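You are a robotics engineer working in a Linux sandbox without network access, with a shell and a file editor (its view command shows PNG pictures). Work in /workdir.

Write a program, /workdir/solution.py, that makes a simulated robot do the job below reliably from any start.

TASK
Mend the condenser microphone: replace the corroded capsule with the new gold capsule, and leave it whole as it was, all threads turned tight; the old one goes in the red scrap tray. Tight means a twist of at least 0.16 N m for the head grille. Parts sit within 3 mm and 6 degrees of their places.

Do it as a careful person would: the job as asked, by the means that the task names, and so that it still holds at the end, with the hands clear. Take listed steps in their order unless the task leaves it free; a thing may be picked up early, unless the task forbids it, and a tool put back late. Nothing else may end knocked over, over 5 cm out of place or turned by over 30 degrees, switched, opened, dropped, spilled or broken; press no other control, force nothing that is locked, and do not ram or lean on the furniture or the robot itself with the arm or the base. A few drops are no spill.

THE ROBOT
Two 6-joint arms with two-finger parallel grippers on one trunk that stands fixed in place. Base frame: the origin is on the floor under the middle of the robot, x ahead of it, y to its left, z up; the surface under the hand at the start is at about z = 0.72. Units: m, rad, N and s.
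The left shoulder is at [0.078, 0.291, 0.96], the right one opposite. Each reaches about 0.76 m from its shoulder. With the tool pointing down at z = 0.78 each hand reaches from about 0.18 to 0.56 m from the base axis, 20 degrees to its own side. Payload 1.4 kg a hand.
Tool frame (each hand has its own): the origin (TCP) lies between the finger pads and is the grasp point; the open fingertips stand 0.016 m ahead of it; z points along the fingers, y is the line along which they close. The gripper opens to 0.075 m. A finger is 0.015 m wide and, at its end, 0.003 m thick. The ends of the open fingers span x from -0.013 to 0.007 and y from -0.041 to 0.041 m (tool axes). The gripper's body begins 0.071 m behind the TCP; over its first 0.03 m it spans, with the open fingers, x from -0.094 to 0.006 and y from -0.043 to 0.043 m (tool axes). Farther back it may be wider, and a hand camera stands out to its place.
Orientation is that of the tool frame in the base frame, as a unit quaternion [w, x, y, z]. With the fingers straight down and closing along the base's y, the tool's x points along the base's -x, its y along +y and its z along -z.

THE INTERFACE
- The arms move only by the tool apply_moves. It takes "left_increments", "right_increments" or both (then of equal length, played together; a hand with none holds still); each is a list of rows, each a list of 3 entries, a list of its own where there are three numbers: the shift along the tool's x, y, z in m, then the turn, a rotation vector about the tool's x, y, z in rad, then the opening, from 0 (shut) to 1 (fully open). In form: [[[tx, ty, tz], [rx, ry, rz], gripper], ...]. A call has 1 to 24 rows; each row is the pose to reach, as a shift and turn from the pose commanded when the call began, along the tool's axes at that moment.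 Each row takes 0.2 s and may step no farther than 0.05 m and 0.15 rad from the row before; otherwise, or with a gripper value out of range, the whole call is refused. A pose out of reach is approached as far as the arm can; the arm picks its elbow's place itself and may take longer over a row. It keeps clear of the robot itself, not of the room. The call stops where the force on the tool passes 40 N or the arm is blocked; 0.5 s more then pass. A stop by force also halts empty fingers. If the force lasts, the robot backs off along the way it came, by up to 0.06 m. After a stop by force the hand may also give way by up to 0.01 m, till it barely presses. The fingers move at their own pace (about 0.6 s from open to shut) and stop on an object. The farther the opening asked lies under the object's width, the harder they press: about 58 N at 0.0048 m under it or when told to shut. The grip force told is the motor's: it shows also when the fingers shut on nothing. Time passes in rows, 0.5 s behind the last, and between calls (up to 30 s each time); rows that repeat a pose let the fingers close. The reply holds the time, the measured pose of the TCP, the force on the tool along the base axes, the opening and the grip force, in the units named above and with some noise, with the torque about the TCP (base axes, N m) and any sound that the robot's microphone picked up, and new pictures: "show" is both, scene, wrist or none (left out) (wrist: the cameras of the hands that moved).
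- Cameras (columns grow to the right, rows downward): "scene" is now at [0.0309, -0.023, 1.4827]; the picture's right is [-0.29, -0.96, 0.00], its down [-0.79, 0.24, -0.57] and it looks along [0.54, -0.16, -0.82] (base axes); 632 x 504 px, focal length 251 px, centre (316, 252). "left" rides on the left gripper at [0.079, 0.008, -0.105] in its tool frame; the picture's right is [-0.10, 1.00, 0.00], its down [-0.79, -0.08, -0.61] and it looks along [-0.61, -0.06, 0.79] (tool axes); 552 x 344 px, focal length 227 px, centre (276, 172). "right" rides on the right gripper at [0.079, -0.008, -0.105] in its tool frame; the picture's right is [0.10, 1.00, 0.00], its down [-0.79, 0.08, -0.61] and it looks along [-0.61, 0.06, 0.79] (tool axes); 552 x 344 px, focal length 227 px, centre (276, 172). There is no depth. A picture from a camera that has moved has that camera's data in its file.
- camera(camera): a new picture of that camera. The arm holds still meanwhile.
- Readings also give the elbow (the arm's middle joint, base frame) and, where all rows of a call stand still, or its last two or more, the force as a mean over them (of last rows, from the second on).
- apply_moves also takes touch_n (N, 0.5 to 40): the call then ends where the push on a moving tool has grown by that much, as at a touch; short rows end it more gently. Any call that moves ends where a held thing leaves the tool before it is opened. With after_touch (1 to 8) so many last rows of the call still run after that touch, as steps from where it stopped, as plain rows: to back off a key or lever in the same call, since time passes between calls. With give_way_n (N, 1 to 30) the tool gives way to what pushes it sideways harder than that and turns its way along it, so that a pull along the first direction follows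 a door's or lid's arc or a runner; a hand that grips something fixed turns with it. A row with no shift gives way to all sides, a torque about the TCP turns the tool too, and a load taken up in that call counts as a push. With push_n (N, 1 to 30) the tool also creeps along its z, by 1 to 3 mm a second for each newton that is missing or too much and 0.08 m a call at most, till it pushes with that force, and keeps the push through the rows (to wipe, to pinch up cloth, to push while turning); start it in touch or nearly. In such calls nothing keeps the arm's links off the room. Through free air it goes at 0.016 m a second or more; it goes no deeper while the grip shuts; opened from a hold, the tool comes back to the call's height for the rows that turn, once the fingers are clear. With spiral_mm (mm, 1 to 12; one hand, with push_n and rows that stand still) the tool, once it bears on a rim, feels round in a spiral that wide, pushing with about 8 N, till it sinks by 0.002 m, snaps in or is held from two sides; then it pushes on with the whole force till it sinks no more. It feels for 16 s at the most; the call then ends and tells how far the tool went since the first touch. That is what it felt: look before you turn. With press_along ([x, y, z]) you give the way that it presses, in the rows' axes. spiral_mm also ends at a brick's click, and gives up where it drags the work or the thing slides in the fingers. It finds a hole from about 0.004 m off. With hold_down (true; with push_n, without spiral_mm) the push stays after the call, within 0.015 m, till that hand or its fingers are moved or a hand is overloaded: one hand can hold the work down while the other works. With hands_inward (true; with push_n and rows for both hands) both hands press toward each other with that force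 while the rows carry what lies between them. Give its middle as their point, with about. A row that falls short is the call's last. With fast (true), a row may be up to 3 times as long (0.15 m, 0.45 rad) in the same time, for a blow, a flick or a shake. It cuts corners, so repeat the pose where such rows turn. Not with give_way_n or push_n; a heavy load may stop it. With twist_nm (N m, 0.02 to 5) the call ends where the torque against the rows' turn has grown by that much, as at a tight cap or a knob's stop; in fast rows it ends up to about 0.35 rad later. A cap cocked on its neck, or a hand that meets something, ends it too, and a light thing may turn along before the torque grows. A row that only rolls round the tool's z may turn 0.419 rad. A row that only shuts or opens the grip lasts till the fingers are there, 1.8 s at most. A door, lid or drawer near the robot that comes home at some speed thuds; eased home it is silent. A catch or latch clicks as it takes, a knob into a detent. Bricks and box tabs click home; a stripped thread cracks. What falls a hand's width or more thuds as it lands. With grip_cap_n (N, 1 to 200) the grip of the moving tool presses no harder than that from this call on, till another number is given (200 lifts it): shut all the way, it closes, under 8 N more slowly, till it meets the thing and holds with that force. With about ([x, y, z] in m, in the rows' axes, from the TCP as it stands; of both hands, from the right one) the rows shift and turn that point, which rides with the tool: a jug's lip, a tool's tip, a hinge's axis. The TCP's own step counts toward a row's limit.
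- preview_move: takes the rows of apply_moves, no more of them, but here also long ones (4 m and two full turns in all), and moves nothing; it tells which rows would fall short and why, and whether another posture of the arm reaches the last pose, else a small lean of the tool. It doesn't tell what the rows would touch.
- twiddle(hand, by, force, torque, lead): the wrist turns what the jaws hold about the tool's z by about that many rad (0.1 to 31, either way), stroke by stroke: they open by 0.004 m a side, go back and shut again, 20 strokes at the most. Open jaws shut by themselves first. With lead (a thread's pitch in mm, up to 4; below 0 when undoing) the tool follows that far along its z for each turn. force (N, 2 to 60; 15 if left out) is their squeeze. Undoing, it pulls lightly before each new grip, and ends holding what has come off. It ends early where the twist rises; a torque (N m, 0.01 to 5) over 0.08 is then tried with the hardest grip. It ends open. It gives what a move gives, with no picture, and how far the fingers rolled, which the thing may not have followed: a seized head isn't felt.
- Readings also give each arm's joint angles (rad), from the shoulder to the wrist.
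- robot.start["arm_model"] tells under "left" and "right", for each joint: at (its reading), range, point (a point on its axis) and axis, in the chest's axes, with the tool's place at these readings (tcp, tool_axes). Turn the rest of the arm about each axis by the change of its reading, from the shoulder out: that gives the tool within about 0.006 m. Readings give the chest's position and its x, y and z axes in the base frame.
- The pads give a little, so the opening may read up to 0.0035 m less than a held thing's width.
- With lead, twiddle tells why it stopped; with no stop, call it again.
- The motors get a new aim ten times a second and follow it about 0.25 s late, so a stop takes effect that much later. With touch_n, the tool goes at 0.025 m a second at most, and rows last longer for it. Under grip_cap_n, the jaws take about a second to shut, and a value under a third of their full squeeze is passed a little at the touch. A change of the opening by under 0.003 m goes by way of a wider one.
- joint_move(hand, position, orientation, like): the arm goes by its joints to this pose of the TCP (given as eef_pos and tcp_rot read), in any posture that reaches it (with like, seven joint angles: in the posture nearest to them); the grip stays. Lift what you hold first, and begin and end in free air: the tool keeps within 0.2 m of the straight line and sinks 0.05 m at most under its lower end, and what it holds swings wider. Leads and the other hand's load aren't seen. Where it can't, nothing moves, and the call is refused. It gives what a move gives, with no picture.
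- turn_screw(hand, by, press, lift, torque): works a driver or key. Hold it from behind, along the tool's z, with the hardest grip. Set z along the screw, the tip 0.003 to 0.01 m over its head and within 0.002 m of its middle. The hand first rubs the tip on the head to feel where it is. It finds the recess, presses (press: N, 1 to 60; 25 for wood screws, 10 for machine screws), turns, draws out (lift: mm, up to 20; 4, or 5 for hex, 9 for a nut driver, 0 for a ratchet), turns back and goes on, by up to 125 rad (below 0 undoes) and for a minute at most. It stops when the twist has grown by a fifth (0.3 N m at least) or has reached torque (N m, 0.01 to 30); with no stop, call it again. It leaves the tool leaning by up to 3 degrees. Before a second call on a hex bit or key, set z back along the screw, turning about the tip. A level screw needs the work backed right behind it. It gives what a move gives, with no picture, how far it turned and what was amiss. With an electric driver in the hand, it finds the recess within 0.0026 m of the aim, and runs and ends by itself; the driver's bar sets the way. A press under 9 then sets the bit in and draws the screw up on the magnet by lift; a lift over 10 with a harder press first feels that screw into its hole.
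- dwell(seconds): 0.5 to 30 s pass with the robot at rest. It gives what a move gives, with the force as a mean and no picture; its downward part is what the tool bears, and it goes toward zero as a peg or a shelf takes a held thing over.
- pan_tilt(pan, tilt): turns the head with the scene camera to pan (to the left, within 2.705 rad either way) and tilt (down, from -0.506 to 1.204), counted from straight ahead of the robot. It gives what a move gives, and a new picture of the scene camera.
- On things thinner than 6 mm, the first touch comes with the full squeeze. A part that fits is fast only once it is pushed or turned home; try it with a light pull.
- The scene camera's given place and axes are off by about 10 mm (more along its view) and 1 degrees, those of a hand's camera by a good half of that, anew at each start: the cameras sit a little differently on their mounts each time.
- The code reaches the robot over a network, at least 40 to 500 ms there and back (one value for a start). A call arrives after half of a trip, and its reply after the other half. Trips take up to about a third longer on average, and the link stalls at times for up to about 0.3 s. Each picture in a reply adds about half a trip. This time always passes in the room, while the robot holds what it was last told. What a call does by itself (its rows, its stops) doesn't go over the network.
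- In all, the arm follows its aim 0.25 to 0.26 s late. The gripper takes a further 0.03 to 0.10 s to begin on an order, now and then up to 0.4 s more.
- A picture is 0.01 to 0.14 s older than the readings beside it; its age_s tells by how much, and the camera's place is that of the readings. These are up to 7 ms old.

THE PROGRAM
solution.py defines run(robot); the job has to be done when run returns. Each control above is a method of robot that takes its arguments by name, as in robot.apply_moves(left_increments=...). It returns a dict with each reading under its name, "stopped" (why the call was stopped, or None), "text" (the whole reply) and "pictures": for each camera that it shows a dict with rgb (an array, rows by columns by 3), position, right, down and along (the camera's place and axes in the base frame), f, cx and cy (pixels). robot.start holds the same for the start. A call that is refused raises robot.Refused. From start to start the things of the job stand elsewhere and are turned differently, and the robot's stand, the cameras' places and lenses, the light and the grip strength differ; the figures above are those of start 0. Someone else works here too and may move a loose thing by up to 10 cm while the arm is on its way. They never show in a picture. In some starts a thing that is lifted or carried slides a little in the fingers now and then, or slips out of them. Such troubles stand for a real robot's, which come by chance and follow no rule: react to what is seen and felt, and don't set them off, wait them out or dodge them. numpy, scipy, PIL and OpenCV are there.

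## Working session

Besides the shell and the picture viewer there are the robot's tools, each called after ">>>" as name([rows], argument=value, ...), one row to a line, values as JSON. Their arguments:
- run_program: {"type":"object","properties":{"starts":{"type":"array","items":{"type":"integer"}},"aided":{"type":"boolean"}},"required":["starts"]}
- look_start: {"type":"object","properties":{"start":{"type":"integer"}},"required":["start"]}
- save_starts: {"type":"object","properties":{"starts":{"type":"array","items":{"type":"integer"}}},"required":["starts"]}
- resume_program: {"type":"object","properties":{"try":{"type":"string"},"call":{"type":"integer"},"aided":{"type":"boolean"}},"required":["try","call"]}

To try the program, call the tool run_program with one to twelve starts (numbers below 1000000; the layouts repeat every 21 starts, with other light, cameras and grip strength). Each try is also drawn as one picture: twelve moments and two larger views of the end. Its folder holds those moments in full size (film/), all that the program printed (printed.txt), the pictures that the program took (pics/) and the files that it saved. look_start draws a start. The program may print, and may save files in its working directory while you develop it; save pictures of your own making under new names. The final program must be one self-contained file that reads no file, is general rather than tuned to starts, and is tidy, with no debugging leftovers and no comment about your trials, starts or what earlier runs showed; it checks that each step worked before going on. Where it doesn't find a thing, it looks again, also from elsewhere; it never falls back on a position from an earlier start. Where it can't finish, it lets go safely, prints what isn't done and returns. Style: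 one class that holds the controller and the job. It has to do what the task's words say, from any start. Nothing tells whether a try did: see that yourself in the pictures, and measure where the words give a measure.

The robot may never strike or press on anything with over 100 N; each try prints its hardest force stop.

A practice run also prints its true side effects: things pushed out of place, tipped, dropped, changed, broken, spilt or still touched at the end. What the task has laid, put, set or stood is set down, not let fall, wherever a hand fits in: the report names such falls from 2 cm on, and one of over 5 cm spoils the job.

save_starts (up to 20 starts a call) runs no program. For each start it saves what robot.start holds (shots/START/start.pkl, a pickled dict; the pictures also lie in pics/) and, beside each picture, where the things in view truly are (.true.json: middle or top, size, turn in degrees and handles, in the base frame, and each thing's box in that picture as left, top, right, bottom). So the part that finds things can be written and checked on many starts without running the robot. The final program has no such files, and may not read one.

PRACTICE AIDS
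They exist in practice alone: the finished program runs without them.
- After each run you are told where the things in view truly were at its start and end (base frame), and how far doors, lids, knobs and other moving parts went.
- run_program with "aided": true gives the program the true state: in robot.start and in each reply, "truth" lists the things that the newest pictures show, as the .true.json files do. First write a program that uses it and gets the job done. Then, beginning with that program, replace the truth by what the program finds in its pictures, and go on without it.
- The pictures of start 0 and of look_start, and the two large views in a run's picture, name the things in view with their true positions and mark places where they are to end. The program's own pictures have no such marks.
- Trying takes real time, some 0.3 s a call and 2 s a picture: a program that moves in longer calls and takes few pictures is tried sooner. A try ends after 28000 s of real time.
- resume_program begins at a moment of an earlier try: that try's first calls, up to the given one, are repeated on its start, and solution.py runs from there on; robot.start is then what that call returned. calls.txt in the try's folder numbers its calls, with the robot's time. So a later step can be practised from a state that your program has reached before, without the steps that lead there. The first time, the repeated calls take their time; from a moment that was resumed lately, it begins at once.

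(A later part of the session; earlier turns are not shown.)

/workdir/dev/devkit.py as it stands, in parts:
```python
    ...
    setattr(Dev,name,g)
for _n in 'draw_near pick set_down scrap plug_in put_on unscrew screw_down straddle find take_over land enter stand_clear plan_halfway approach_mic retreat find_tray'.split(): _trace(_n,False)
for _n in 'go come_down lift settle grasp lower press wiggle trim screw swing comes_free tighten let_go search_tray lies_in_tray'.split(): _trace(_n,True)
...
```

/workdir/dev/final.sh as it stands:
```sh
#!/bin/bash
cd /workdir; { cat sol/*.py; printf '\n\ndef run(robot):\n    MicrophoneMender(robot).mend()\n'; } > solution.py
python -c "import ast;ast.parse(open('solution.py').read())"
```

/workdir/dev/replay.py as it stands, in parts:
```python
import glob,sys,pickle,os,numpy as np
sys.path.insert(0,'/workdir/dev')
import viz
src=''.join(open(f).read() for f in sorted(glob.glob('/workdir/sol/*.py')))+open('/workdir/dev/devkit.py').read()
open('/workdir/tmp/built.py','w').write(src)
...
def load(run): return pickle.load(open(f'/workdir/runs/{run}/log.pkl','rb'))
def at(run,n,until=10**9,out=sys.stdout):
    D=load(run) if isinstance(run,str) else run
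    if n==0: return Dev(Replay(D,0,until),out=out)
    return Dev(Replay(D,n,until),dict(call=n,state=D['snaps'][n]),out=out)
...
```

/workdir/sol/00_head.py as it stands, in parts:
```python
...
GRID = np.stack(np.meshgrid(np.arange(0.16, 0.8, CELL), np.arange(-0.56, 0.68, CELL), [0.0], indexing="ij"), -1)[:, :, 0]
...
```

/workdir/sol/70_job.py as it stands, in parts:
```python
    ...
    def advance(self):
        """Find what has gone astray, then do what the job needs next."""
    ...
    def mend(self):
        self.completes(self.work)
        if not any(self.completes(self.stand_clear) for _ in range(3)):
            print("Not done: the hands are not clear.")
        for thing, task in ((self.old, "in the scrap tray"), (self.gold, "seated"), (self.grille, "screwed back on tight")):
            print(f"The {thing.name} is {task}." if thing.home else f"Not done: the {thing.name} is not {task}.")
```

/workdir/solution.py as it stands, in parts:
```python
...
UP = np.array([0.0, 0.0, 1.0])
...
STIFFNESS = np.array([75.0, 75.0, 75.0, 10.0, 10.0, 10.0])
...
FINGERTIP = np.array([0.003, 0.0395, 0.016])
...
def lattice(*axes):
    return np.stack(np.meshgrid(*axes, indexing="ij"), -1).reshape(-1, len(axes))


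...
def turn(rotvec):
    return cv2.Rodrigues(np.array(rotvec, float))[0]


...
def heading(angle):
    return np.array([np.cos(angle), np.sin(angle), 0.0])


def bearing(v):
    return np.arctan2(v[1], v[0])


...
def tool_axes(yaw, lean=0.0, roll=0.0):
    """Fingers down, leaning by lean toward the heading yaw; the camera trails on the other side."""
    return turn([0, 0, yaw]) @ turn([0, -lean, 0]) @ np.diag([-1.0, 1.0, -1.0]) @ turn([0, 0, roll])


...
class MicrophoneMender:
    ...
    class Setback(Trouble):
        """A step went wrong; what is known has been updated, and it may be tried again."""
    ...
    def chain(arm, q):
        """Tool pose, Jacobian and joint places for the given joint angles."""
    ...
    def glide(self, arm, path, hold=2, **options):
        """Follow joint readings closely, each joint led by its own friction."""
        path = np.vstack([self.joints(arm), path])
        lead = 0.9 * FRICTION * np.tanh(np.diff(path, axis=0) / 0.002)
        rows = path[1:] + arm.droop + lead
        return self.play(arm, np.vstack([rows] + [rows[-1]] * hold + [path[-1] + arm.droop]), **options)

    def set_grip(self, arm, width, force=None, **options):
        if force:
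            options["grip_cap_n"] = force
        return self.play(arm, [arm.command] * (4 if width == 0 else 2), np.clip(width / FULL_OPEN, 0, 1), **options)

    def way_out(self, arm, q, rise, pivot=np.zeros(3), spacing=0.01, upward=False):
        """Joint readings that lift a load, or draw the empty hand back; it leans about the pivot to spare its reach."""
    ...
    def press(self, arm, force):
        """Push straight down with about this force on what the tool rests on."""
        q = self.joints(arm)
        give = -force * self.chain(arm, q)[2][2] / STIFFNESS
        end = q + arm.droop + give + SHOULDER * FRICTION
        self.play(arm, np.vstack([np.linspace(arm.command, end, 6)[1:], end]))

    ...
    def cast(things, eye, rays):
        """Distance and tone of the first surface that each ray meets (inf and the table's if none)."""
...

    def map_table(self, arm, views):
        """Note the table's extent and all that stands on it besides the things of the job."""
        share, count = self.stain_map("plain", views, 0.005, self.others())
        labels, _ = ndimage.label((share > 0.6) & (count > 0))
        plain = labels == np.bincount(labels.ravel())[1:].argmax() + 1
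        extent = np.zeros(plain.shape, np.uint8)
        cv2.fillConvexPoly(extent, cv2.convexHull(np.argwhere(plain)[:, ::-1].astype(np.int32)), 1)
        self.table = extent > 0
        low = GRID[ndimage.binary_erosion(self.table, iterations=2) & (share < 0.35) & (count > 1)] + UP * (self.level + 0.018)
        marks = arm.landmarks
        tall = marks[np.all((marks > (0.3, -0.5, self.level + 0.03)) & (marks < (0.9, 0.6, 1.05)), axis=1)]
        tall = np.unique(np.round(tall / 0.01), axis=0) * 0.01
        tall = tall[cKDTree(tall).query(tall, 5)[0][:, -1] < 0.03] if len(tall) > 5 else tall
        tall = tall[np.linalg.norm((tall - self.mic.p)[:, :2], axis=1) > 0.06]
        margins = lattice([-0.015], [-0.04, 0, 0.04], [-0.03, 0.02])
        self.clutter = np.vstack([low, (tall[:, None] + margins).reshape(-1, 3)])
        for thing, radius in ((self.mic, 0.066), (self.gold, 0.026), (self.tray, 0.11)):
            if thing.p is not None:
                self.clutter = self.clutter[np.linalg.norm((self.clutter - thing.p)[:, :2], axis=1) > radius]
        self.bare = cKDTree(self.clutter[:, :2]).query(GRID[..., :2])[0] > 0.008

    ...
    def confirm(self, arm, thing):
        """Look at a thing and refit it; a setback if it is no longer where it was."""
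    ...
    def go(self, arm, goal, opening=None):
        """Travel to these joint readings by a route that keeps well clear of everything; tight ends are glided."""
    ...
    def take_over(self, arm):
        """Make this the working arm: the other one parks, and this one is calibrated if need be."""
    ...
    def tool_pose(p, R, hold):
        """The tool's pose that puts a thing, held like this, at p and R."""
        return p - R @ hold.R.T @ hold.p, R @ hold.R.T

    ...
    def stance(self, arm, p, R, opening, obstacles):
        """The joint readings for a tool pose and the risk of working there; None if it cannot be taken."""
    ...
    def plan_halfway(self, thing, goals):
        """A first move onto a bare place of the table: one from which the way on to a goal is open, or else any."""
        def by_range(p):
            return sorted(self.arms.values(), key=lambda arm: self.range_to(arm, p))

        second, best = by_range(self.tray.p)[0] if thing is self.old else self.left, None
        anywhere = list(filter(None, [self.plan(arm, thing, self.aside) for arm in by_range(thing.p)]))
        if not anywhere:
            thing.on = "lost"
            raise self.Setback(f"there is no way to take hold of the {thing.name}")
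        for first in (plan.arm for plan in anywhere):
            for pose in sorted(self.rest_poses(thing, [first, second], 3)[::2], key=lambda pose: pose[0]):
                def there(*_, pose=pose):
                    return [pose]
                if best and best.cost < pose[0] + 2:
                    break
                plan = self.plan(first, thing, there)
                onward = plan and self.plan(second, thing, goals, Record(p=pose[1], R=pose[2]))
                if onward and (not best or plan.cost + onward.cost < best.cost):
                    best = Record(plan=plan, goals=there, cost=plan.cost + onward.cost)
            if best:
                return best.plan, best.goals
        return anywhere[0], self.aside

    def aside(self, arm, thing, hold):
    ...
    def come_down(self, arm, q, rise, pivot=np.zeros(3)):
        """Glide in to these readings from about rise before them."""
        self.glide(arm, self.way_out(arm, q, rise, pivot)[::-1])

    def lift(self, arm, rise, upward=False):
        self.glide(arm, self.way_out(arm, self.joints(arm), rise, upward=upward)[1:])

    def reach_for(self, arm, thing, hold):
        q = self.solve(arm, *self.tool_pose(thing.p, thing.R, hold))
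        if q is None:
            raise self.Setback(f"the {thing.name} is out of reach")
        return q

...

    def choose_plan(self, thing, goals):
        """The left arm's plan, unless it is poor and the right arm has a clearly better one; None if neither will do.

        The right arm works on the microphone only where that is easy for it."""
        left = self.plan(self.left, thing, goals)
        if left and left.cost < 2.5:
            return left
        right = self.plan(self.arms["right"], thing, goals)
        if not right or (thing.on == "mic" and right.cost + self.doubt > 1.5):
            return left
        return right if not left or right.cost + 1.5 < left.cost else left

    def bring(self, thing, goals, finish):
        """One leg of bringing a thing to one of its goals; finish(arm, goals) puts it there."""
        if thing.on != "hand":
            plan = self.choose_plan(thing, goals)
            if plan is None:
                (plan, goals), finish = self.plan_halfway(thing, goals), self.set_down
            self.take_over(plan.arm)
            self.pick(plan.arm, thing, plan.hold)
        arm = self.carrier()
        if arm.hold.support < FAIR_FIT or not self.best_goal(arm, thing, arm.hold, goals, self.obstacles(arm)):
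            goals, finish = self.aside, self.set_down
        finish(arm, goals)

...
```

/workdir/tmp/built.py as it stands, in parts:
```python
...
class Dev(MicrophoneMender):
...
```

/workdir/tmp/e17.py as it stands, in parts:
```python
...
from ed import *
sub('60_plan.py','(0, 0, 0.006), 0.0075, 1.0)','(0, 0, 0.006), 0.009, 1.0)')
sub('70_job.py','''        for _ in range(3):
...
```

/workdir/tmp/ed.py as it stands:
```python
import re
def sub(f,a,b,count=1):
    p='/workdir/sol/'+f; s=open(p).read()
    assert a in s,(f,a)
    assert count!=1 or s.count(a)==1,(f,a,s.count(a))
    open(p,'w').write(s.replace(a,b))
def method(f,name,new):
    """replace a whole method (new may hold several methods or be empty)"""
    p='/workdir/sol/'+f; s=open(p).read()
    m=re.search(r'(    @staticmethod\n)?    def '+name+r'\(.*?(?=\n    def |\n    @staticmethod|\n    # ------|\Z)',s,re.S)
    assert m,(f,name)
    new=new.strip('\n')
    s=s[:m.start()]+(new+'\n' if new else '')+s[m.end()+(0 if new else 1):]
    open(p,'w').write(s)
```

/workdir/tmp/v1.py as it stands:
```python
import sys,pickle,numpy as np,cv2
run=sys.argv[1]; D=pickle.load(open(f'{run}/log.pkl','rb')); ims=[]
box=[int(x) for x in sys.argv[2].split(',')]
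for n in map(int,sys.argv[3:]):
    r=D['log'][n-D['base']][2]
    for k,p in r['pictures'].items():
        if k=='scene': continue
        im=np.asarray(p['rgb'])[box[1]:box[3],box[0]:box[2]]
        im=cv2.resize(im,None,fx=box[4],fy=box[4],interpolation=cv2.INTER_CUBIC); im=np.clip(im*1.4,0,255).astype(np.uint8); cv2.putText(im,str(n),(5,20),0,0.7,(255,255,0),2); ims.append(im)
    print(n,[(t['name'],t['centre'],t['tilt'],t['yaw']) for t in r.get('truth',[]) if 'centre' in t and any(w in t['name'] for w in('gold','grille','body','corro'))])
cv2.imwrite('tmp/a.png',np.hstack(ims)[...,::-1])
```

```bash
cd /workdir; python - <<'EOF'
import pickle
D=pickle.load(open('runs/037_start126/log.pkl','rb'))
print([i for i,(n,k,r) in enumerate(D['log']) if r.get('pictures') and 60<i<90])
EOF
python tmp/v1.py runs/037_start126 0,0,552,344,1 76 78 82 2>&1 | cut -c1-200
```

```text
[63, 65, 67, 69, 72, 74, 76, 82, 84, 86, 88]
76 [('microphone body', [0.329, 0.124, 0.777], 0, -41.0), ('gold capsule', [0.444, 0.087, 0.744], 0, -42.0), ('head grille', [0.368, 0.435, 0.753], 0, 128.0), ('corroded capsule', [0.44, -0.24, 0.763]
78 [('microphone body', [0.329, 0.124, 0.777], 0, -41.0), ('gold capsule', [0.444, 0.087, 0.744], 0, -42.0), ('head grille', [0.368, 0.435, 0.753], 0, 128.0), ('corroded capsule', [0.438, -0.238, 0.75
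82 [('microphone body', [0.329, 0.124, 0.777], 0, -41.0), ('gold capsule', [0.444, 0.087, 0.744], 0, -42.0), ('head grille', [0.368, 0.435, 0.753], 0, 128.0), ('corroded capsule', [0.411, -0.206, 0.73
```

```bash
cd /workdir; python - <<'EOF'
import pickle
D=pickle.load(open('runs/037_start126/log.pkl','rb'))
for i in range(75,83):
    r=D['log'][i][2]
    print(i,r['time'],[(t['name'][:8],t['centre'],t['tilt'],t['yaw']) for t in r.get('truth',[]) if 'centre' in t and any(w in t['name'] for w in('tray','corro'))])
EOF
python tmp/v1.py runs/037_start126 150,60,450,300,2 76 82 >/dev/null; ls runs | tail -60 | tr '\n' ' '; grep -h '!!' runs/03[0-5]*/dev.txt | sed 's/.*!! //' | sort | uniq -c | sort -rn
```

```text
75 196.5 [('corroded', [0.44, -0.24, 0.763], 31, -143.0), ('red scra', [0.437, -0.241, 0.732], 0, -109.0)]
76 197.2 [('corroded', [0.44, -0.24, 0.763], 31, -143.0), ('red scra', [0.437, -0.241, 0.732], 0, -109.0)]
77 200.1 [('corroded', [0.438, -0.238, 0.757], 30, -143.0), ('red scra', [0.437, -0.241, 0.732], 0, -109.0)]
78 201.1 [('corroded', [0.438, -0.238, 0.757], 30, -143.0), ('red scra', [0.437, -0.241, 0.732], 0, -109.0)]
79 202.3 [('corroded', [0.42, -0.214, 0.732], 97, -140.0), ('red scra', [0.437, -0.241, 0.732], 0, -109.0)]
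80 205.1 [('corroded', [0.411, -0.206, 0.732], 97, -143.0), ('red scra', [0.425, -0.232, 0.732], 0, -112.0)]
81 206.2 [('corroded', [0.411, -0.206, 0.732], 97, -143.0), ('red scra', [0.425, -0.232, 0.732], 0, -112.0)]
82 207.0 [('corroded', [0.411, -0.206, 0.732], 97, -143.0), ('red scra', [0.425, -0.232, 0.732], 0, -112.0)]
029_start57 029_start58 029_start59 029_start60 029_start64 029_start65 029_start67 029_start68 030_start69 030_start71 030_start74 030_start76 030_start77 030_start78 030_start82 030_start83 030_start84 030_start87 030_start89 030_start99 031_start103 031_start105 031_start106 031_start107 031_start108 031_start109 031_start110 031_start111 031_start112 031_start116 031_start119 031_start120 032_start120 033_start109 034_start109 035_start103 035_start106 035_start107 035_start111 035_start116 035_start120 035_start121 035_start122 035_start123 035_start124 035_start49 035_start99 036_start125 036_start126 036_start127 036_start128 036_start129 036_start130 036_start131 036_start132 036_start133 036_start134 036_start135 036_start136 037_start126       8 Setback the grille cannot be put down as it is held
      7 Setback the gold capsule does not go into its socket
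      6 Setback the grille slipped out of the fingers
      4 Setback the grille is not where it was
      2 Setback the microphone is not where it was
      2 Setback the grille is not on the microphone
      2 Setback the corroded capsule slipped out of the fingers
      1 Trouble the grille does not come off
      1 Trouble no way to bring the gold capsule to its place
      1 Trouble no way to bring the corroded capsule to its place
      1 Setback there is no way to bring the gold capsule to its place
      1 Setback the left arm was stopped: None
      1 Setback the gold capsule is not where it was
      1 Setback the corroded capsule is not on the microphone
```

View /workdir/tmp/a.png

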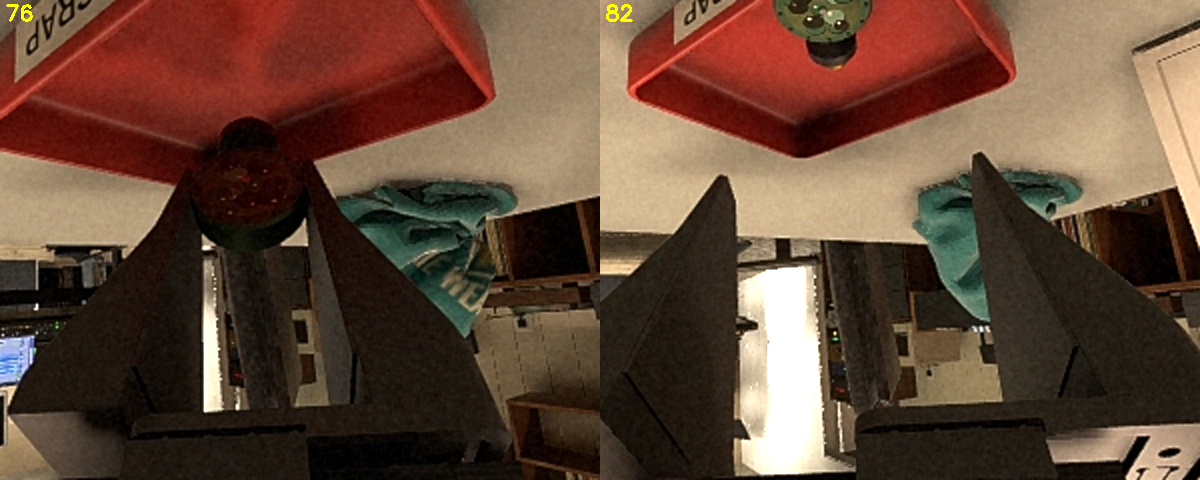

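```bash
cd /workdir; for f in $(grep -l 'slipped out' runs/*/dev.txt); do echo $f; done > tmp/slips.txt; wc -l tmp/slips.txt; ls -d runs/0[23]*/dev.txt | wc -l; python - <<'EOF'
import pickle,re,numpy as np
for f in open('tmp/slips.txt').read().split():
    run=f[:-8]
    try: D=pickle.load(open(run+'/log.pkl','rb'))
    except Exception as e: print(run,'nolog'); continue
    for l in open(f):
        m=re.match(r'\[(\d+) t=(\d+)\].*!! Setback the (.*) slipped',l)
        if not m: continue
        n=int(m[1])-D['base']; name={'grille':'head grille'}.get(m[3],m[3])
        def T(i,name):
            for t in D['log'][i][2].get('truth',[]) or []:
                if t['name']==name and 'centre' in t: return t
        before=next((T(i,name) for i in range(n-1,max(n-6,-1),-1) if T(i,name)),None)
        after=next((T(i,name) for i in range(n+1,min(n+14,len(D['log']))) if T(i,name)),None)
        mic=next((T(i,'microphone body') for i in range(n,-1,-1) if T(i,'microphone body')),None)
        r=D['log'][n][2]; side='left' if 'left_increments' in D['log'][n][1] else 'right'
        print(run[5:],m[1],m[3][:6],'before',before and before['centre'],'tcp',np.round(r[side+'_eef_pos'],3),'after',after and (after['centre'],after['tilt']),'mic',mic and mic['centre'][:2], 'rows',len(D['log'][n][1][side+'_increments']), str(r['stopped'])[:30])
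EOF
```

```text
7 tmp/slips.txt
77
022_start14 1876 grille before [0.329, 0.176, 0.856] tcp [0.289 0.191 0.928] after ([0.329, 0.176, 0.856], 0) mic [0.329, 0.176] rows 5 None
029_start49 55 grille before [0.442, 0.17, 0.853] tcp [0.347 0.041 0.81 ] after ([0.442, 0.17, 0.853], 14) mic [0.431, 0.168] rows 14 None
030_start99 163 grille before [0.362, 0.163, 0.754] tcp [0.324 0.184 0.821] after ([0.36, 0.161, 0.753], 0) mic [0.519, 0.188] rows 11 stopped in row 9 (left hand): 
031_start106 117 grille before [0.384, 0.141, 0.754] tcp [0.347 0.153 0.821] after ([0.375, 0.148, 0.753], 0) mic [0.478, 0.271] rows 11 stopped in row 10 (left hand):
031_start107 54 grille before [0.484, 0.124, 0.869] tcp [0.445 0.142 0.911] after ([0.475, 0.13, 0.854], 12) mic [0.483, 0.125] rows 9 stopped in row 9 (left hand): 
031_start111 86 corrod before [0.476, 0.102, 0.85] tcp [0.479 0.096 0.914] after ([0.358, 0.088, 0.728], 97) mic [0.477, 0.102] rows 10 None
031_start111 108 corrod before [0.357, 0.085, 0.783] tcp [ 0.483 -0.093  0.799] after ([0.449, -0.045, 0.728], 97) mic [0.477, 0.102] rows 24 stopped in row 19 (right hand)
035_start49 55 grille before [0.429, 0.168, 0.866] tcp [0.389 0.188 0.915] after ([0.431, 0.167, 0.856], 0) mic [0.431, 0.167] rows 9 stopped in row 9 (left hand): 
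035_start49 67 grille before [0.431, 0.167, 0.856] tcp [0.425 0.172 0.93 ] after ([0.431, 0.168, 0.856], 0) mic [0.431, 0.168] rows 11 stopped in row 11 (left hand):
035_start49 145 grille before [0.342, 0.027, 0.826] tcp [0.396 0.175 0.943] after ([0.556, 0.055, 0.747], 90) mic [0.428, 0.168] rows 14 stopped in row 11 (left hand):
```

```bash
cd /workdir; sed -n 225,291p sol/50_find.py | head -5; grep -n "def snap_to" -A12 sol/50_find.py; ls runs/03[015]*/log.pkl | wc -l; nproc; uptime
```

```text
                         [0.0005 + p[0] ** 2 * 30, 0.0005 + p[1] ** 2 * 30, 0.003, 0.02, 0.02, spin], self.others(thing))
                for p, R in seats]
        best = max(fits, key=lambda fit: fit.support + 0.03 * (fit is fits[0]))
        if best.support > enough:
            self.put(thing, best, thing.on if thing.on == "thread" else "mic")
44:    def snap_to(self, guess, views, others, reach):
45-        """Slide a guess over the table onto its edges; returns the score."""
46-        step = max(1.6 * min(np.linalg.norm(view.p - guess.p) / view.f for view in views), reach / 14)
47-        marks = np.arange(-reach, reach + step, step)
48-        shift, score = self.slide(guess, views, lattice(marks, marks, [0.0]), others)
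49-        guess.p = guess.p + shift
50-        return score
51-
52-    def search(self, thing, views, near=None, enough=0.5):
53-        """The best match of a loose thing on the table, in any way that it can rest; None if it is not there."""
54-        others, guesses = self.others(thing, *self.riders(thing)), []
55-        shape = self.make_shape(WHOLE) if thing is self.mic and self.grille.on == "thread" else thing.shape
56-        odds = np.where(self.bare | (thing is self.gold), 1.0, 0.6)
36
2
 00:40:23 up 17:12,  0 users,  load average: 0.00, 0.00, 0.00
```

```bash
cd /workdir; cat > tmp/t40.py <<'EOF'
import sys; sys.path.insert(0,'/workdir/dev')
from replay import *
ims=[]
for run in sys.argv[1:]:
    D=load(run); k=sorted(D['snaps'])[2]; s=at(D,k)
    im=np.full((700,900,3),255,np.uint8)
    def uv(p): return int(450-(p[1]-0.05)*900), int(700-(p[0]-0.1)*900)
    for p in GRID[s.table][::1]: cv2.circle(im,uv(p),2,(225,225,225),-1)
    for p in s.clutter[np.argsort(-s.clutter[:,2])]:
        h=p[2]-s.level; cv2.circle(im,uv(p),2,(0,0,0) if abs(h-0.018)<1e-6 else (int(np.clip(h*1500,0,255)),0,int(255-np.clip(h*1500,0,255))),-1)
    for t in s.things:
        if t.p is not None: cv2.circle(im,uv(t.p),15,(0,160,0),2)
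    cv2.circle(im,uv(s.tray.p),50,(0,0,255),2)
    if '126' in run: cv2.circle(im,uv((0.57,-0.088)),15,(255,0,255),2)
    L=s.left.landmarks; L=L[(L[:,0]>0.5)&(L[:,0]<0.75)&(np.abs(L[:,1]-s.mic.p[1]+0.05)<0.12)&(L[:,2]>s.level+0.01)&(L[:,2]<1.1)]
    print(run,len(L),np.polyfit(L[:,2]-s.level,L[:,0],1) if len(L)>5 else '')
    cv2.putText(im,run,(5,20),0,0.7,(0,0,0),2); ims.append(im[50:620,50:850])
cv2.imwrite('tmp/a.png',np.vstack([np.hstack(ims[i:i+2]) for i in range(0,len(ims),2)]))
EOF
python tmp/t40.py 037_start126 035_start49 035_start121 035_start124
```

```text
037_start126 220 [0.4269 0.6482]
035_start49 94 [0.5592 0.6852]
035_start121 132 [0.5469 0.6268]
035_start124 88 [0.646  0.6348]
```

View /workdir/tmp/a.png

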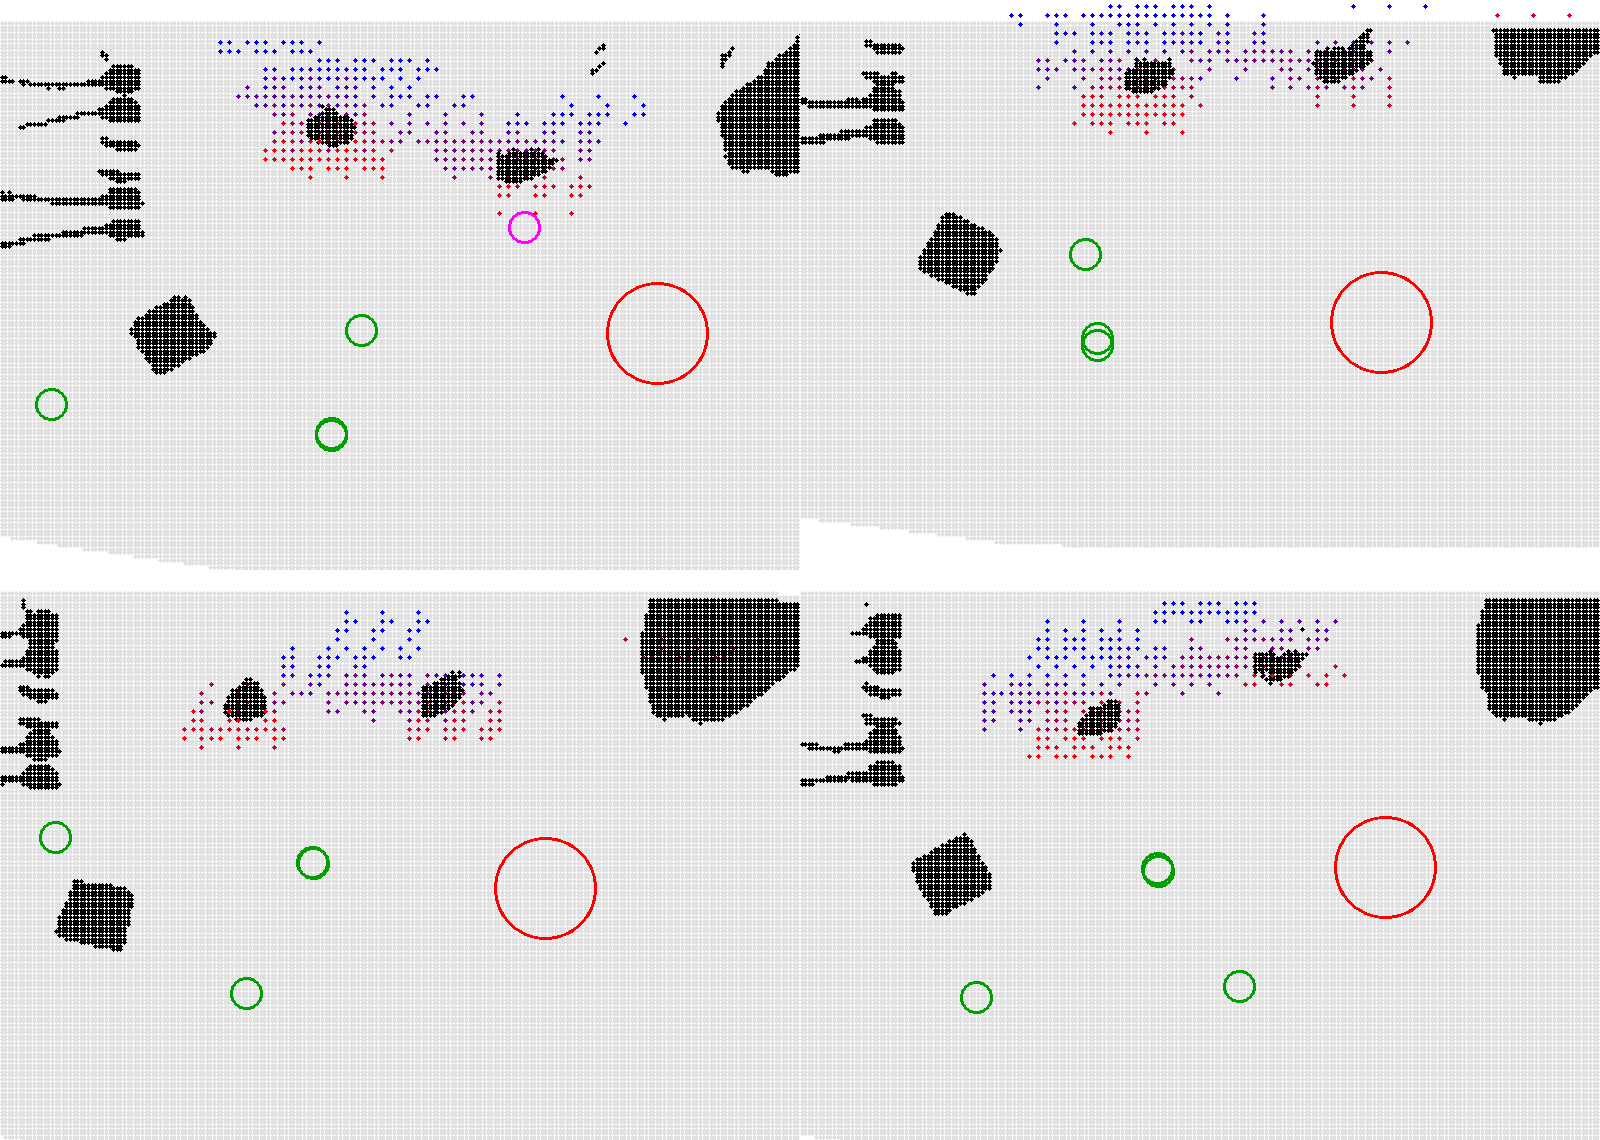

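```bash
cd /workdir; cat > tmp/t41.py <<'EOF'
import sys; sys.path.insert(0,'/workdir/dev')
from replay import *
for run in sorted(glob.glob('runs/03[0157]*/log.pkl')):
    run=run.split('/')[1]
    D=load(run); k=sorted(D['snaps'])[0]; s=at(D,k)
    marks=s.left.landmarks
    tall = marks[np.all((marks > (0.3, -0.5, s.level + 0.03)) & (marks < (0.9, 0.6, 1.05)), axis=1)]
    tall = np.unique(np.round(tall / 0.01), axis=0) * 0.01
    tall = tall[cKDTree(tall).query(tall, 5)[0][:, -1] < 0.03] if len(tall) > 5 else tall
    tall = tall[np.linalg.norm((tall - s.mic.p)[:, :2], axis=1) > 0.06]
    A=np.c_[tall[:,1],tall[:,2]-s.level,np.ones(len(tall))]
    best=None
    rng=np.random.default_rng(0)
    for _ in range(200):
        i=rng.choice(len(tall),3,replace=False); c=np.linalg.lstsq(A[i],tall[i,0],rcond=None)[0]; inl=np.abs(A@c-tall[:,0])<0.01
        if best is None or inl.sum()>best.sum(): best=inl
    c=np.linalg.lstsq(A[best],tall[best,0],rcond=None)[0]
    c2=least_squares(lambda c:A@c-tall[:,0],[0,0.5,np.median(tall[:,0])-0.05],loss='cauchy',f_scale=0.005).x
    y=tall[best,1]-(-c[0])*0
    print(run,len(tall),best.sum(),c.round(3),c2.round(3),'y',y.min().round(2),y.max().round(2),'z',(tall[best,2]-s.level).min().round(2),(tall[best,2]-s.level).max().round(2),'mic',s.mic.p[:2].round(2))
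EOF
python tmp/t41.py
```

```text
030_start69 130 76 [-0.076  0.533  0.798] [-0.076  0.515  0.798] y -0.36 0.16 z 0.03 0.19 mic [0.48 0.11]
030_start71 90 61 [-0.21   0.621  0.685] [-0.199  0.612  0.687] y -0.19 0.15 z 0.04 0.24 mic [0.47 0.13]
030_start74 167 115 [0.067 0.585 0.669] [0.073 0.583 0.668] y -0.13 0.2 z 0.04 0.26 mic [0.52 0.14]
030_start76 160 97 [-0.023  0.579  0.633] [-0.05  0.62  0.63] y -0.11 0.21 z 0.04 0.26 mic [0.49 0.22]
030_start77 258 151 [-0.143  0.528  0.605] [-0.122  0.568  0.599] y -0.36 0.21 z 0.03 0.25 mic [0.31 0.17]
030_start78 89 53 [0.231 0.642 0.753] [0.224 0.662 0.75 ] y -0.17 0.18 z 0.03 0.22 mic [0.56 0.18]
030_start82 233 127 [-0.318  0.614  0.67 ] [-0.277  0.607  0.666] y -0.05 0.25 z 0.03 0.25 mic [0.51 0.08]
030_start83 194 117 [0.081 0.578 0.64 ] [0.067 0.566 0.641] y -0.12 0.2 z 0.03 0.24 mic [0.35 0.16]
030_start84 166 111 [0.214 0.607 0.613] [0.194 0.597 0.614] y -0.18 0.21 z 0.03 0.25 mic [0.34 0.13]
030_start87 257 125 [0.034 0.522 0.73 ] [0.026 0.57  0.721] y -0.12 0.19 z 0.03 0.25 mic [0.52 0.21]
030_start89 102 66 [-0.063  0.605  0.598] [-0.074  0.607  0.596] y -0.12 0.17 z 0.04 0.25 mic [0.48 0.04]
030_start99 74 45 [0.242 0.697 0.747] [0.24  0.677 0.749] y -0.12 0.16 z 0.04 0.24 mic [0.55 0.18]
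031_start103 190 95 [-0.273  0.606  0.667] [-0.295  0.598  0.673] y -0.04 0.26 z 0.03 0.26 mic [0.51 0.08]
031_start105 236 155 [0.195 0.602 0.613] [0.193 0.608 0.61 ] y -0.18 0.21 z 0.03 0.25 mic [0.34 0.13]
031_start106 323 163 [0.229 0.593 0.671] [0.245 0.603 0.668] y -0.07 0.26 z 0.03 0.24 mic [0.47 0.27]
031_start107 51 36 [0.005 0.521 0.678] [0.008 0.551 0.673] y -0.38 0.11 z 0.05 0.25 mic [0.48 0.13]
031_start108 165 65 [0.131 0.548 0.704] [0.025 0.588 0.716] y -0.09 0.23 z 0.04 0.26 mic [0.52 0.21]
031_start109 66 36 [-0.392  0.703  0.73 ] [-0.343  0.633  0.739] y -0.11 0.19 z 0.04 0.24 mic [0.41 0.19]
031_start110 187 114 [-0.064  0.584  0.6  ] [-0.074  0.561  0.603] y -0.22 0.13 z 0.04 0.25 mic [0.48 0.04]
031_start111 6 5 [0.647 0.863 0.832] [0.49  0.961 0.805] y -0.11 -0.09 z 0.09 0.12 mic [0.48 0.11]
031_start112 376 223 [-0.073  0.56   0.698] [-0.077  0.552  0.699] y -0.17 0.22 z 0.03 0.26 mic [0.45 0.16]
031_start116 231 149 [0.062 0.601 0.668] [0.055 0.582 0.67 ] y -0.15 0.2 z 0.03 0.24 mic [0.52 0.14]
031_start119 329 199 [-0.148  0.58   0.598] [-0.147  0.581  0.598] y -0.39 0.21 z 0.03 0.25 mic [0.31 0.17]
031_start120 260 138 [0.232 0.62  0.749] [0.212 0.611 0.751] y -0.17 0.17 z 0.04 0.26 mic [0.56 0.18]
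035_start103 212 122 [-0.32   0.621  0.666] [-0.29   0.592  0.669] y -0.05 0.25 z 0.03 0.26 mic [0.51 0.08]
035_start106 309 167 [0.294 0.616 0.661] [0.274 0.606 0.664] y -0.08 0.26 z 0.03 0.24 mic [0.47 0.27]
035_start107 53 37 [0.001 0.593 0.664] [-0.004  0.496  0.678] y -0.19 0.12 z 0.08 0.24 mic [0.48 0.13]
035_start111 30 17 [-0.03   0.628  0.781] [-0.044  0.62   0.782] y -0.1 0.14 z 0.03 0.18 mic [0.48 0.11]
035_start116 232 149 [0.055 0.587 0.668] [0.059 0.579 0.67 ] y -0.15 0.21 z 0.04 0.25 mic [0.52 0.14]
035_start120 225 121 [0.213 0.559 0.758] [0.212 0.592 0.754] y -0.17 0.19 z 0.03 0.25 mic [0.56 0.18]
035_start121 106 66 [0.004 0.581 0.628] [-0.002  0.556  0.632] y -0.02 0.25 z 0.03 0.25 mic [0.5  0.15]
035_start122 212 131 [0.049 0.557 0.724] [0.043 0.572 0.722] y -0.07 0.27 z 0.03 0.25 mic [0.51 0.1 ]
035_start123 35 22 [-0.148  0.647  0.762] [-0.151  0.66   0.76 ] y -0.29 0.2 z 0.03 0.24 mic [0.48 0.27]
035_start124 160 100 [-0.306  0.637  0.666] [-0.319  0.588  0.673] y -0.07 0.25 z 0.03 0.24 mic [0.51 0.09]
035_start49 138 92 [-0.059  0.581  0.697] [-0.066  0.573  0.698] y -0.17 0.21 z 0.03 0.25 mic [0.45 0.16]
035_start99 88 58 [0.198 0.553 0.761] [0.207 0.567 0.76 ] y -0.13 0.16 z 0.03 0.24 mic [0.56 0.18]
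037_start126 186 121 [0.206 0.552 0.618] [0.192 0.582 0.613] y -0.18 0.21 z 0.03 0.24 mic [0.34 0.13]
```

```bash
cd /workdir; cp -r sol tmp/sol_v8; cat > tmp/e31.py <<'EOF'
import sys; sys.path.insert(0,'/workdir/tmp')
from ed import *
import glob,os
def anysub(a,b):
    fs=[os.path.basename(f) for f in sorted(glob.glob('/workdir/sol/*.py')) if a in open(f).read()]
    assert len(fs)==1,(a,fs)
    sub(fs[0],a,b)
anysub('''    def map_table(self, arm, views):
''','''    def card_face(self, marks):
        """Points all over the instruction card that leans back behind the work, if enough of these landmarks lie on it."""
        def depth(plane, spots):
            return plane[0] + plane[1] * spots[:, 1] + plane[2] * (spots[:, 2] - self.level)

        if len(marks) > 15:
            plane = least_squares(lambda plane: depth(plane, marks) - marks[:, 0], [np.median(marks[:, 0]) - 0.08, 0, 0.55],
                                  loss="cauchy", f_scale=0.005).x
            marks = marks[np.abs(depth(plane, marks) - marks[:, 0]) < 0.01]
        if len(marks) <= 15:
            return np.zeros((0, 3))
        right, left = np.percentile(marks[:, 1], [4, 96])
        face = lattice([0.0], np.arange(right - 0.03, left + 0.04, 0.008), self.level + np.arange(0, 0.26, 0.008))
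        face[:, 0] = depth(plane, face)
        return face

    def map_table(self, arm, views):
''')
anysub('''        self.bare = cKDTree(''','''        self.clutter = np.vstack([self.clutter, self.card_face(tall)])
        self.bare = cKDTree(''')
anysub('''        """A first move onto a bare place of the table: one from which the way on to a goal is open, or else any."""
''','''        """A first move onto a bare place of the table: one from which the way on to a goal is open, or else any.

        The plan is None where the thing cannot be gripped at all."""
''')
anysub('''        if not anywhere:
            thing.on = "lost"
            raise self.Setback(f"there is no way to take hold of the {thing.name}")
''','')
anysub('''        return anywhere[0], self.aside
''','''        return next(iter(anywhere), None), self.aside

    def plan_rake(self, thing):
        """An arm, a pose of its shut fingers on top of the thing, and a shift that takes the thing into free room; or None."""
        top = thing.p + UP * (0.1 - self.cast([thing], thing.p + 0.1 * UP, -UP[None])[0][0])
        ways, plans = 0.06 * np.array([heading(angle) for angle in np.arange(16) * np.pi / 8]), []
        for arm in self.arms.values():
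            obstacles, tracks = self.obstacles(arm, thing), top[:2] + np.multiply.outer([0.3, 0.6, 1.0], ways[:, :2])
            room = cKDTree(obstacles.data[obstacles.data[:, 2] < self.level + 0.05, :2]).query(tracks)[0]
            way = ways[np.argmax(np.minimum(room, 0.07).sum(0) - np.linalg.norm(tracks[-1] - (0.4, arm.points[0, 1] / 2), axis=1))]
            for swing, lean in lattice([0.0, -0.5, 0.5, -1.0, 1.0], [-0.2, 0.1, 0.3, 0.5, 0.7]):
                R = tool_axes(bearing(top - arm.points[0]) + swing, lean)
                p = top - R @ (FINGERTIP * [1, 0, 1])
                stances = [self.stance(arm, spot, R, 0.0, obstacles) for spot in (p, p + way)]
                if all(stances):
                    plans.append(Record(arm=arm, hold=Record(p=(thing.p - p) @ R, R=R.T @ thing.R), way=way,
                                        cost=stances[0].cost + stances[1].cost + self.doubt * self.random.random()))
        return min(plans, key=lambda plan: plan.cost, default=None)
''')
anysub('''    def choose_plan(self, thing, goals):
''','''    def rake(self, thing):
        """Draw a thing that cannot be gripped where it lies into free room, under the tips of the shut fingers."""
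        plan = thing.on == "table" and self.plan_rake(thing)
        if plan:
            arm, hold = plan.arm, plan.hold
            self.take_over(arm)
            self.go(arm, self.way_out(arm, self.reach_for(arm, thing, hold), 0.05, hold.p)[-1], thing.opening)
            self.confirm(arm, thing)
            self.set_grip(arm, 0, 15)
            start = self.reach_for(arm, thing, hold)
            thing.p = thing.p + plan.way
            end = self.reach_for(arm, thing, hold)
            self.come_down(arm, start, 0.05, hold.p)
            self.press(arm, 3)
            self.glide(arm, np.linspace(start, end, 20) - 4 * self.chain(arm, start)[2][2] / STIFFNESS)
            self.lift(arm, 0.06, upward=True)
        thing.on = "lost"
        raise self.Setback(f"the {thing.name} lay where it could not be gripped")

    def choose_plan(self, thing, goals):
''')
anysub('''self.plan_halfway(thing, goals), self.set_down
''','''self.plan_halfway(thing, goals), self.set_down
            if plan is None:
                return self.rake(thing)
''')
EOF
python tmp/e31.py && dev/final.sh && awk 'length>130' solution.py
sed -i "s/for _n in 'draw_near /for _n in 'rake draw_near /" dev/devkit.py
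cat > tmp/t42.py <<'EOF'
import sys; sys.path.insert(0,'/workdir/dev')
from replay import *
def addcard(s):
    marks=s.left.landmarks
    tall = marks[np.all((marks > (0.3, -0.5, s.level + 0.03)) & (marks < (0.9, 0.6, 1.05)), axis=1)]
    tall = np.unique(np.round(tall / 0.01), axis=0) * 0.01
    tall = tall[cKDTree(tall).query(tall, 5)[0][:, -1] < 0.03] if len(tall) > 5 else tall
    tall = tall[np.linalg.norm((tall - s.mic.p)[:, :2], axis=1) > 0.06]
    f=s.card_face(tall); s.clutter=np.vstack([s.clutter,f]); s.bare = cKDTree(s.clutter[:, :2]).query(GRID[..., :2])[0] > 0.008; return f
if __name__=='__main__':
    D=load('037_start126'); s=at(D,63); f=addcard(s); print(len(f),f.min(0),f.max(0))
    keep=(s.old.p,s.old.R)
    s.old.p=np.array([0.57,-0.088,s.level+0.0063]); s.old.R=turn(UP*np.radians(178))@turn((1.70,0,0)); s.old.on='table'
    print('stem dir',-s.old.R[:,2])
    print(s.choose_plan(s.old,s.in_tray)); print(s.plan_halfway(s.old,s.in_tray))
    p=s.plan_rake(s.old); print(p.arm.side,p.way,p.cost,s.tool_pose(s.old.p,s.old.R,p.hold))
    s.old.on='lost'; s.old.p=np.array([0.44,-0.2,s.level])
    s.left.jolted=True; s.doubt=0.5
    st=pickle.dumps({k:v for k,v in s.__dict__.items() if k not in ('robot','state') and not k.startswith('_')})
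    open('tmp/resume.py','w').write(f"\nRESUME=dict(call=78,state={st!r})\n")
EOF
python tmp/t42.py; sed -n 1,3p runs/036_start126/calls.txt; cat runs/036_start126/pics/103_left.json | head -c 600
```

```text
            way = ways[np.argmax(np.minimum(room, 0.07).sum(0) - np.linalg.norm(tracks[-1] - (0.4, arm.points[0, 1] / 2), axis=1))]
1617 [ 0.5843 -0.1512  0.7155] [0.8071 0.2328 0.9715]
stem dir [-0.0346 -0.9911  0.1288]
[63 t=164] plan left corroded capsule in_tray None 0.1s
[63 t=164] plan right corroded capsule in_tray None 0.6s
None
[63 t=164] plan_halfway corroded capsule 
[63 t=164]  plan right corroded capsule aside None 0.8s
[63 t=164]  plan left corroded capsule aside None 0.1s
(None, <bound method MicrophoneMender.aside of <replay.Dev object at 0x7f9dd575ea50>>)
right [-0.06  0.    0.  ] 1.455202219156083 (array([ 0.562 , -0.0872,  0.7401]), array([[-0.7605,  0.106 ,  0.6406],
       [ 0.0811,  0.9944, -0.0683],
       [-0.6442, -0.    , -0.7648]]))
1 4.0 s apply_moves
2 6.2 s apply_moves
3 9.0 s apply_moves
{"position": [0.3327, 0.0578, 1.0352], "right": [0.7748, 0.632, -0.0157], "down": [0.4182, -0.4936, 0.7626], "along": [0.4742, -0.5974, -0.6467], "f": 226.7, "cx": 276.0, "cy": 172.0, "age_s": 0.027}
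```

```bash
cd /workdir; python - <<'EOF'
import sys; sys.path.insert(0,'/workdir/tmp')
from ed import *
sub('60_plan.py','''            way = ways[np.argmax(np.minimum(room, 0.07).sum(0) - np.linalg.norm(tracks[-1] - (0.4, arm.points[0, 1] / 2), axis=1))]
''','''            off_middle = np.linalg.norm(tracks[-1] - (0.4, arm.points[0, 1] / 2), axis=1)
            way = ways[np.argmax(np.minimum(room, 0.07).sum(0) - off_middle)]
''')
EOF
cat > tmp/job_rake.py <<'EOF'
MAXSET=6; CAP=1200
class Stop(Exception): pass
def experiment(s):
    adv=s.advance
    def a():
        if s.old.home: raise RuntimeError('old is home')
        Dev.advance(s)
    s.__dict__['_x']=1
    Dev2=type('Dev2',(Dev,),dict(advance=lambda s:a()))
    s.__class__=Dev2
    s.mend()
EOF
dev/mk.sh tmp/resume.py tmp/job_rake.py
```

```text
(no output)
```

>>> resume_program(try="036_start126", call=78, aided=true)

```text
start 126: the program ran to its end; ended at 492 s after 95 calls; force stops 0; side effects: mc worn was dropped, not set down; picture: runs/038_start126/film.png
truly, at the start (base frame, m): microphone body middle [0.328, 0.123, 0.777], turned -42.0 degrees; gold capsule middle [0.444, 0.087, 0.744], turned -42.0 degrees; head grille middle [0.328, 0.123, 0.852], turned -42.0 degrees; red scrap tray top [0.437, -0.241, 0.724], turned -109.0 degrees; capsule holder middle [0.439, 0.299, 0.729], turned -61.0 degrees; red scrap tray middle [0.437, -0.241, 0.732], turned -109.0 degrees; yellow jack plug middle [0.558, 0.339, 0.727], turned 180.0 degrees; yellow jack plug middle [0.593, 0.339, 0.727], turned 180.0 degrees
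truly, at the end (base frame, m): microphone body middle [0.329, 0.124, 0.777], turned -41.0 degrees; gold capsule middle [0.444, 0.087, 0.744], turned -42.0 degrees; head grille middle [0.368, 0.435, 0.753], turned 127.0 degrees; corroded capsule middle [0.564, -0.101, 0.728], turned 164.0 degrees; red scrap tray top [0.437, -0.241, 0.724], turned -109.0 degrees; capsule holder middle [0.439, 0.299, 0.729], turned -61.0 degrees; red scrap tray middle [0.437, -0.241, 0.732], turned -109.0 degrees; yellow jack plug middle [0.558, 0.339, 0.727], turned 180.0 degrees; yellow session lead middle [0.575, 0.475, 0.723]; yellow jack plug middle [0.593, 0.339, 0.727], turned 180.0 degrees
Trying again: the corroded capsule lay where it could not be gripped.
Trying again: the corroded capsule lay where it could not be gripped.
Trying again: the corroded capsule lay where it could not be gripped.
Trying again: the corroded capsule lay where it could not be gripped.
Trying again: the corroded capsule lay where it could not be gripped.
Stopping: the corroded capsule lay where it could not be gripped.
Not done: the corroded capsule is not in the scrap tray.
Not done: the gold capsule is not seated.
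Not done: the grille is not screwed back on tight.
```

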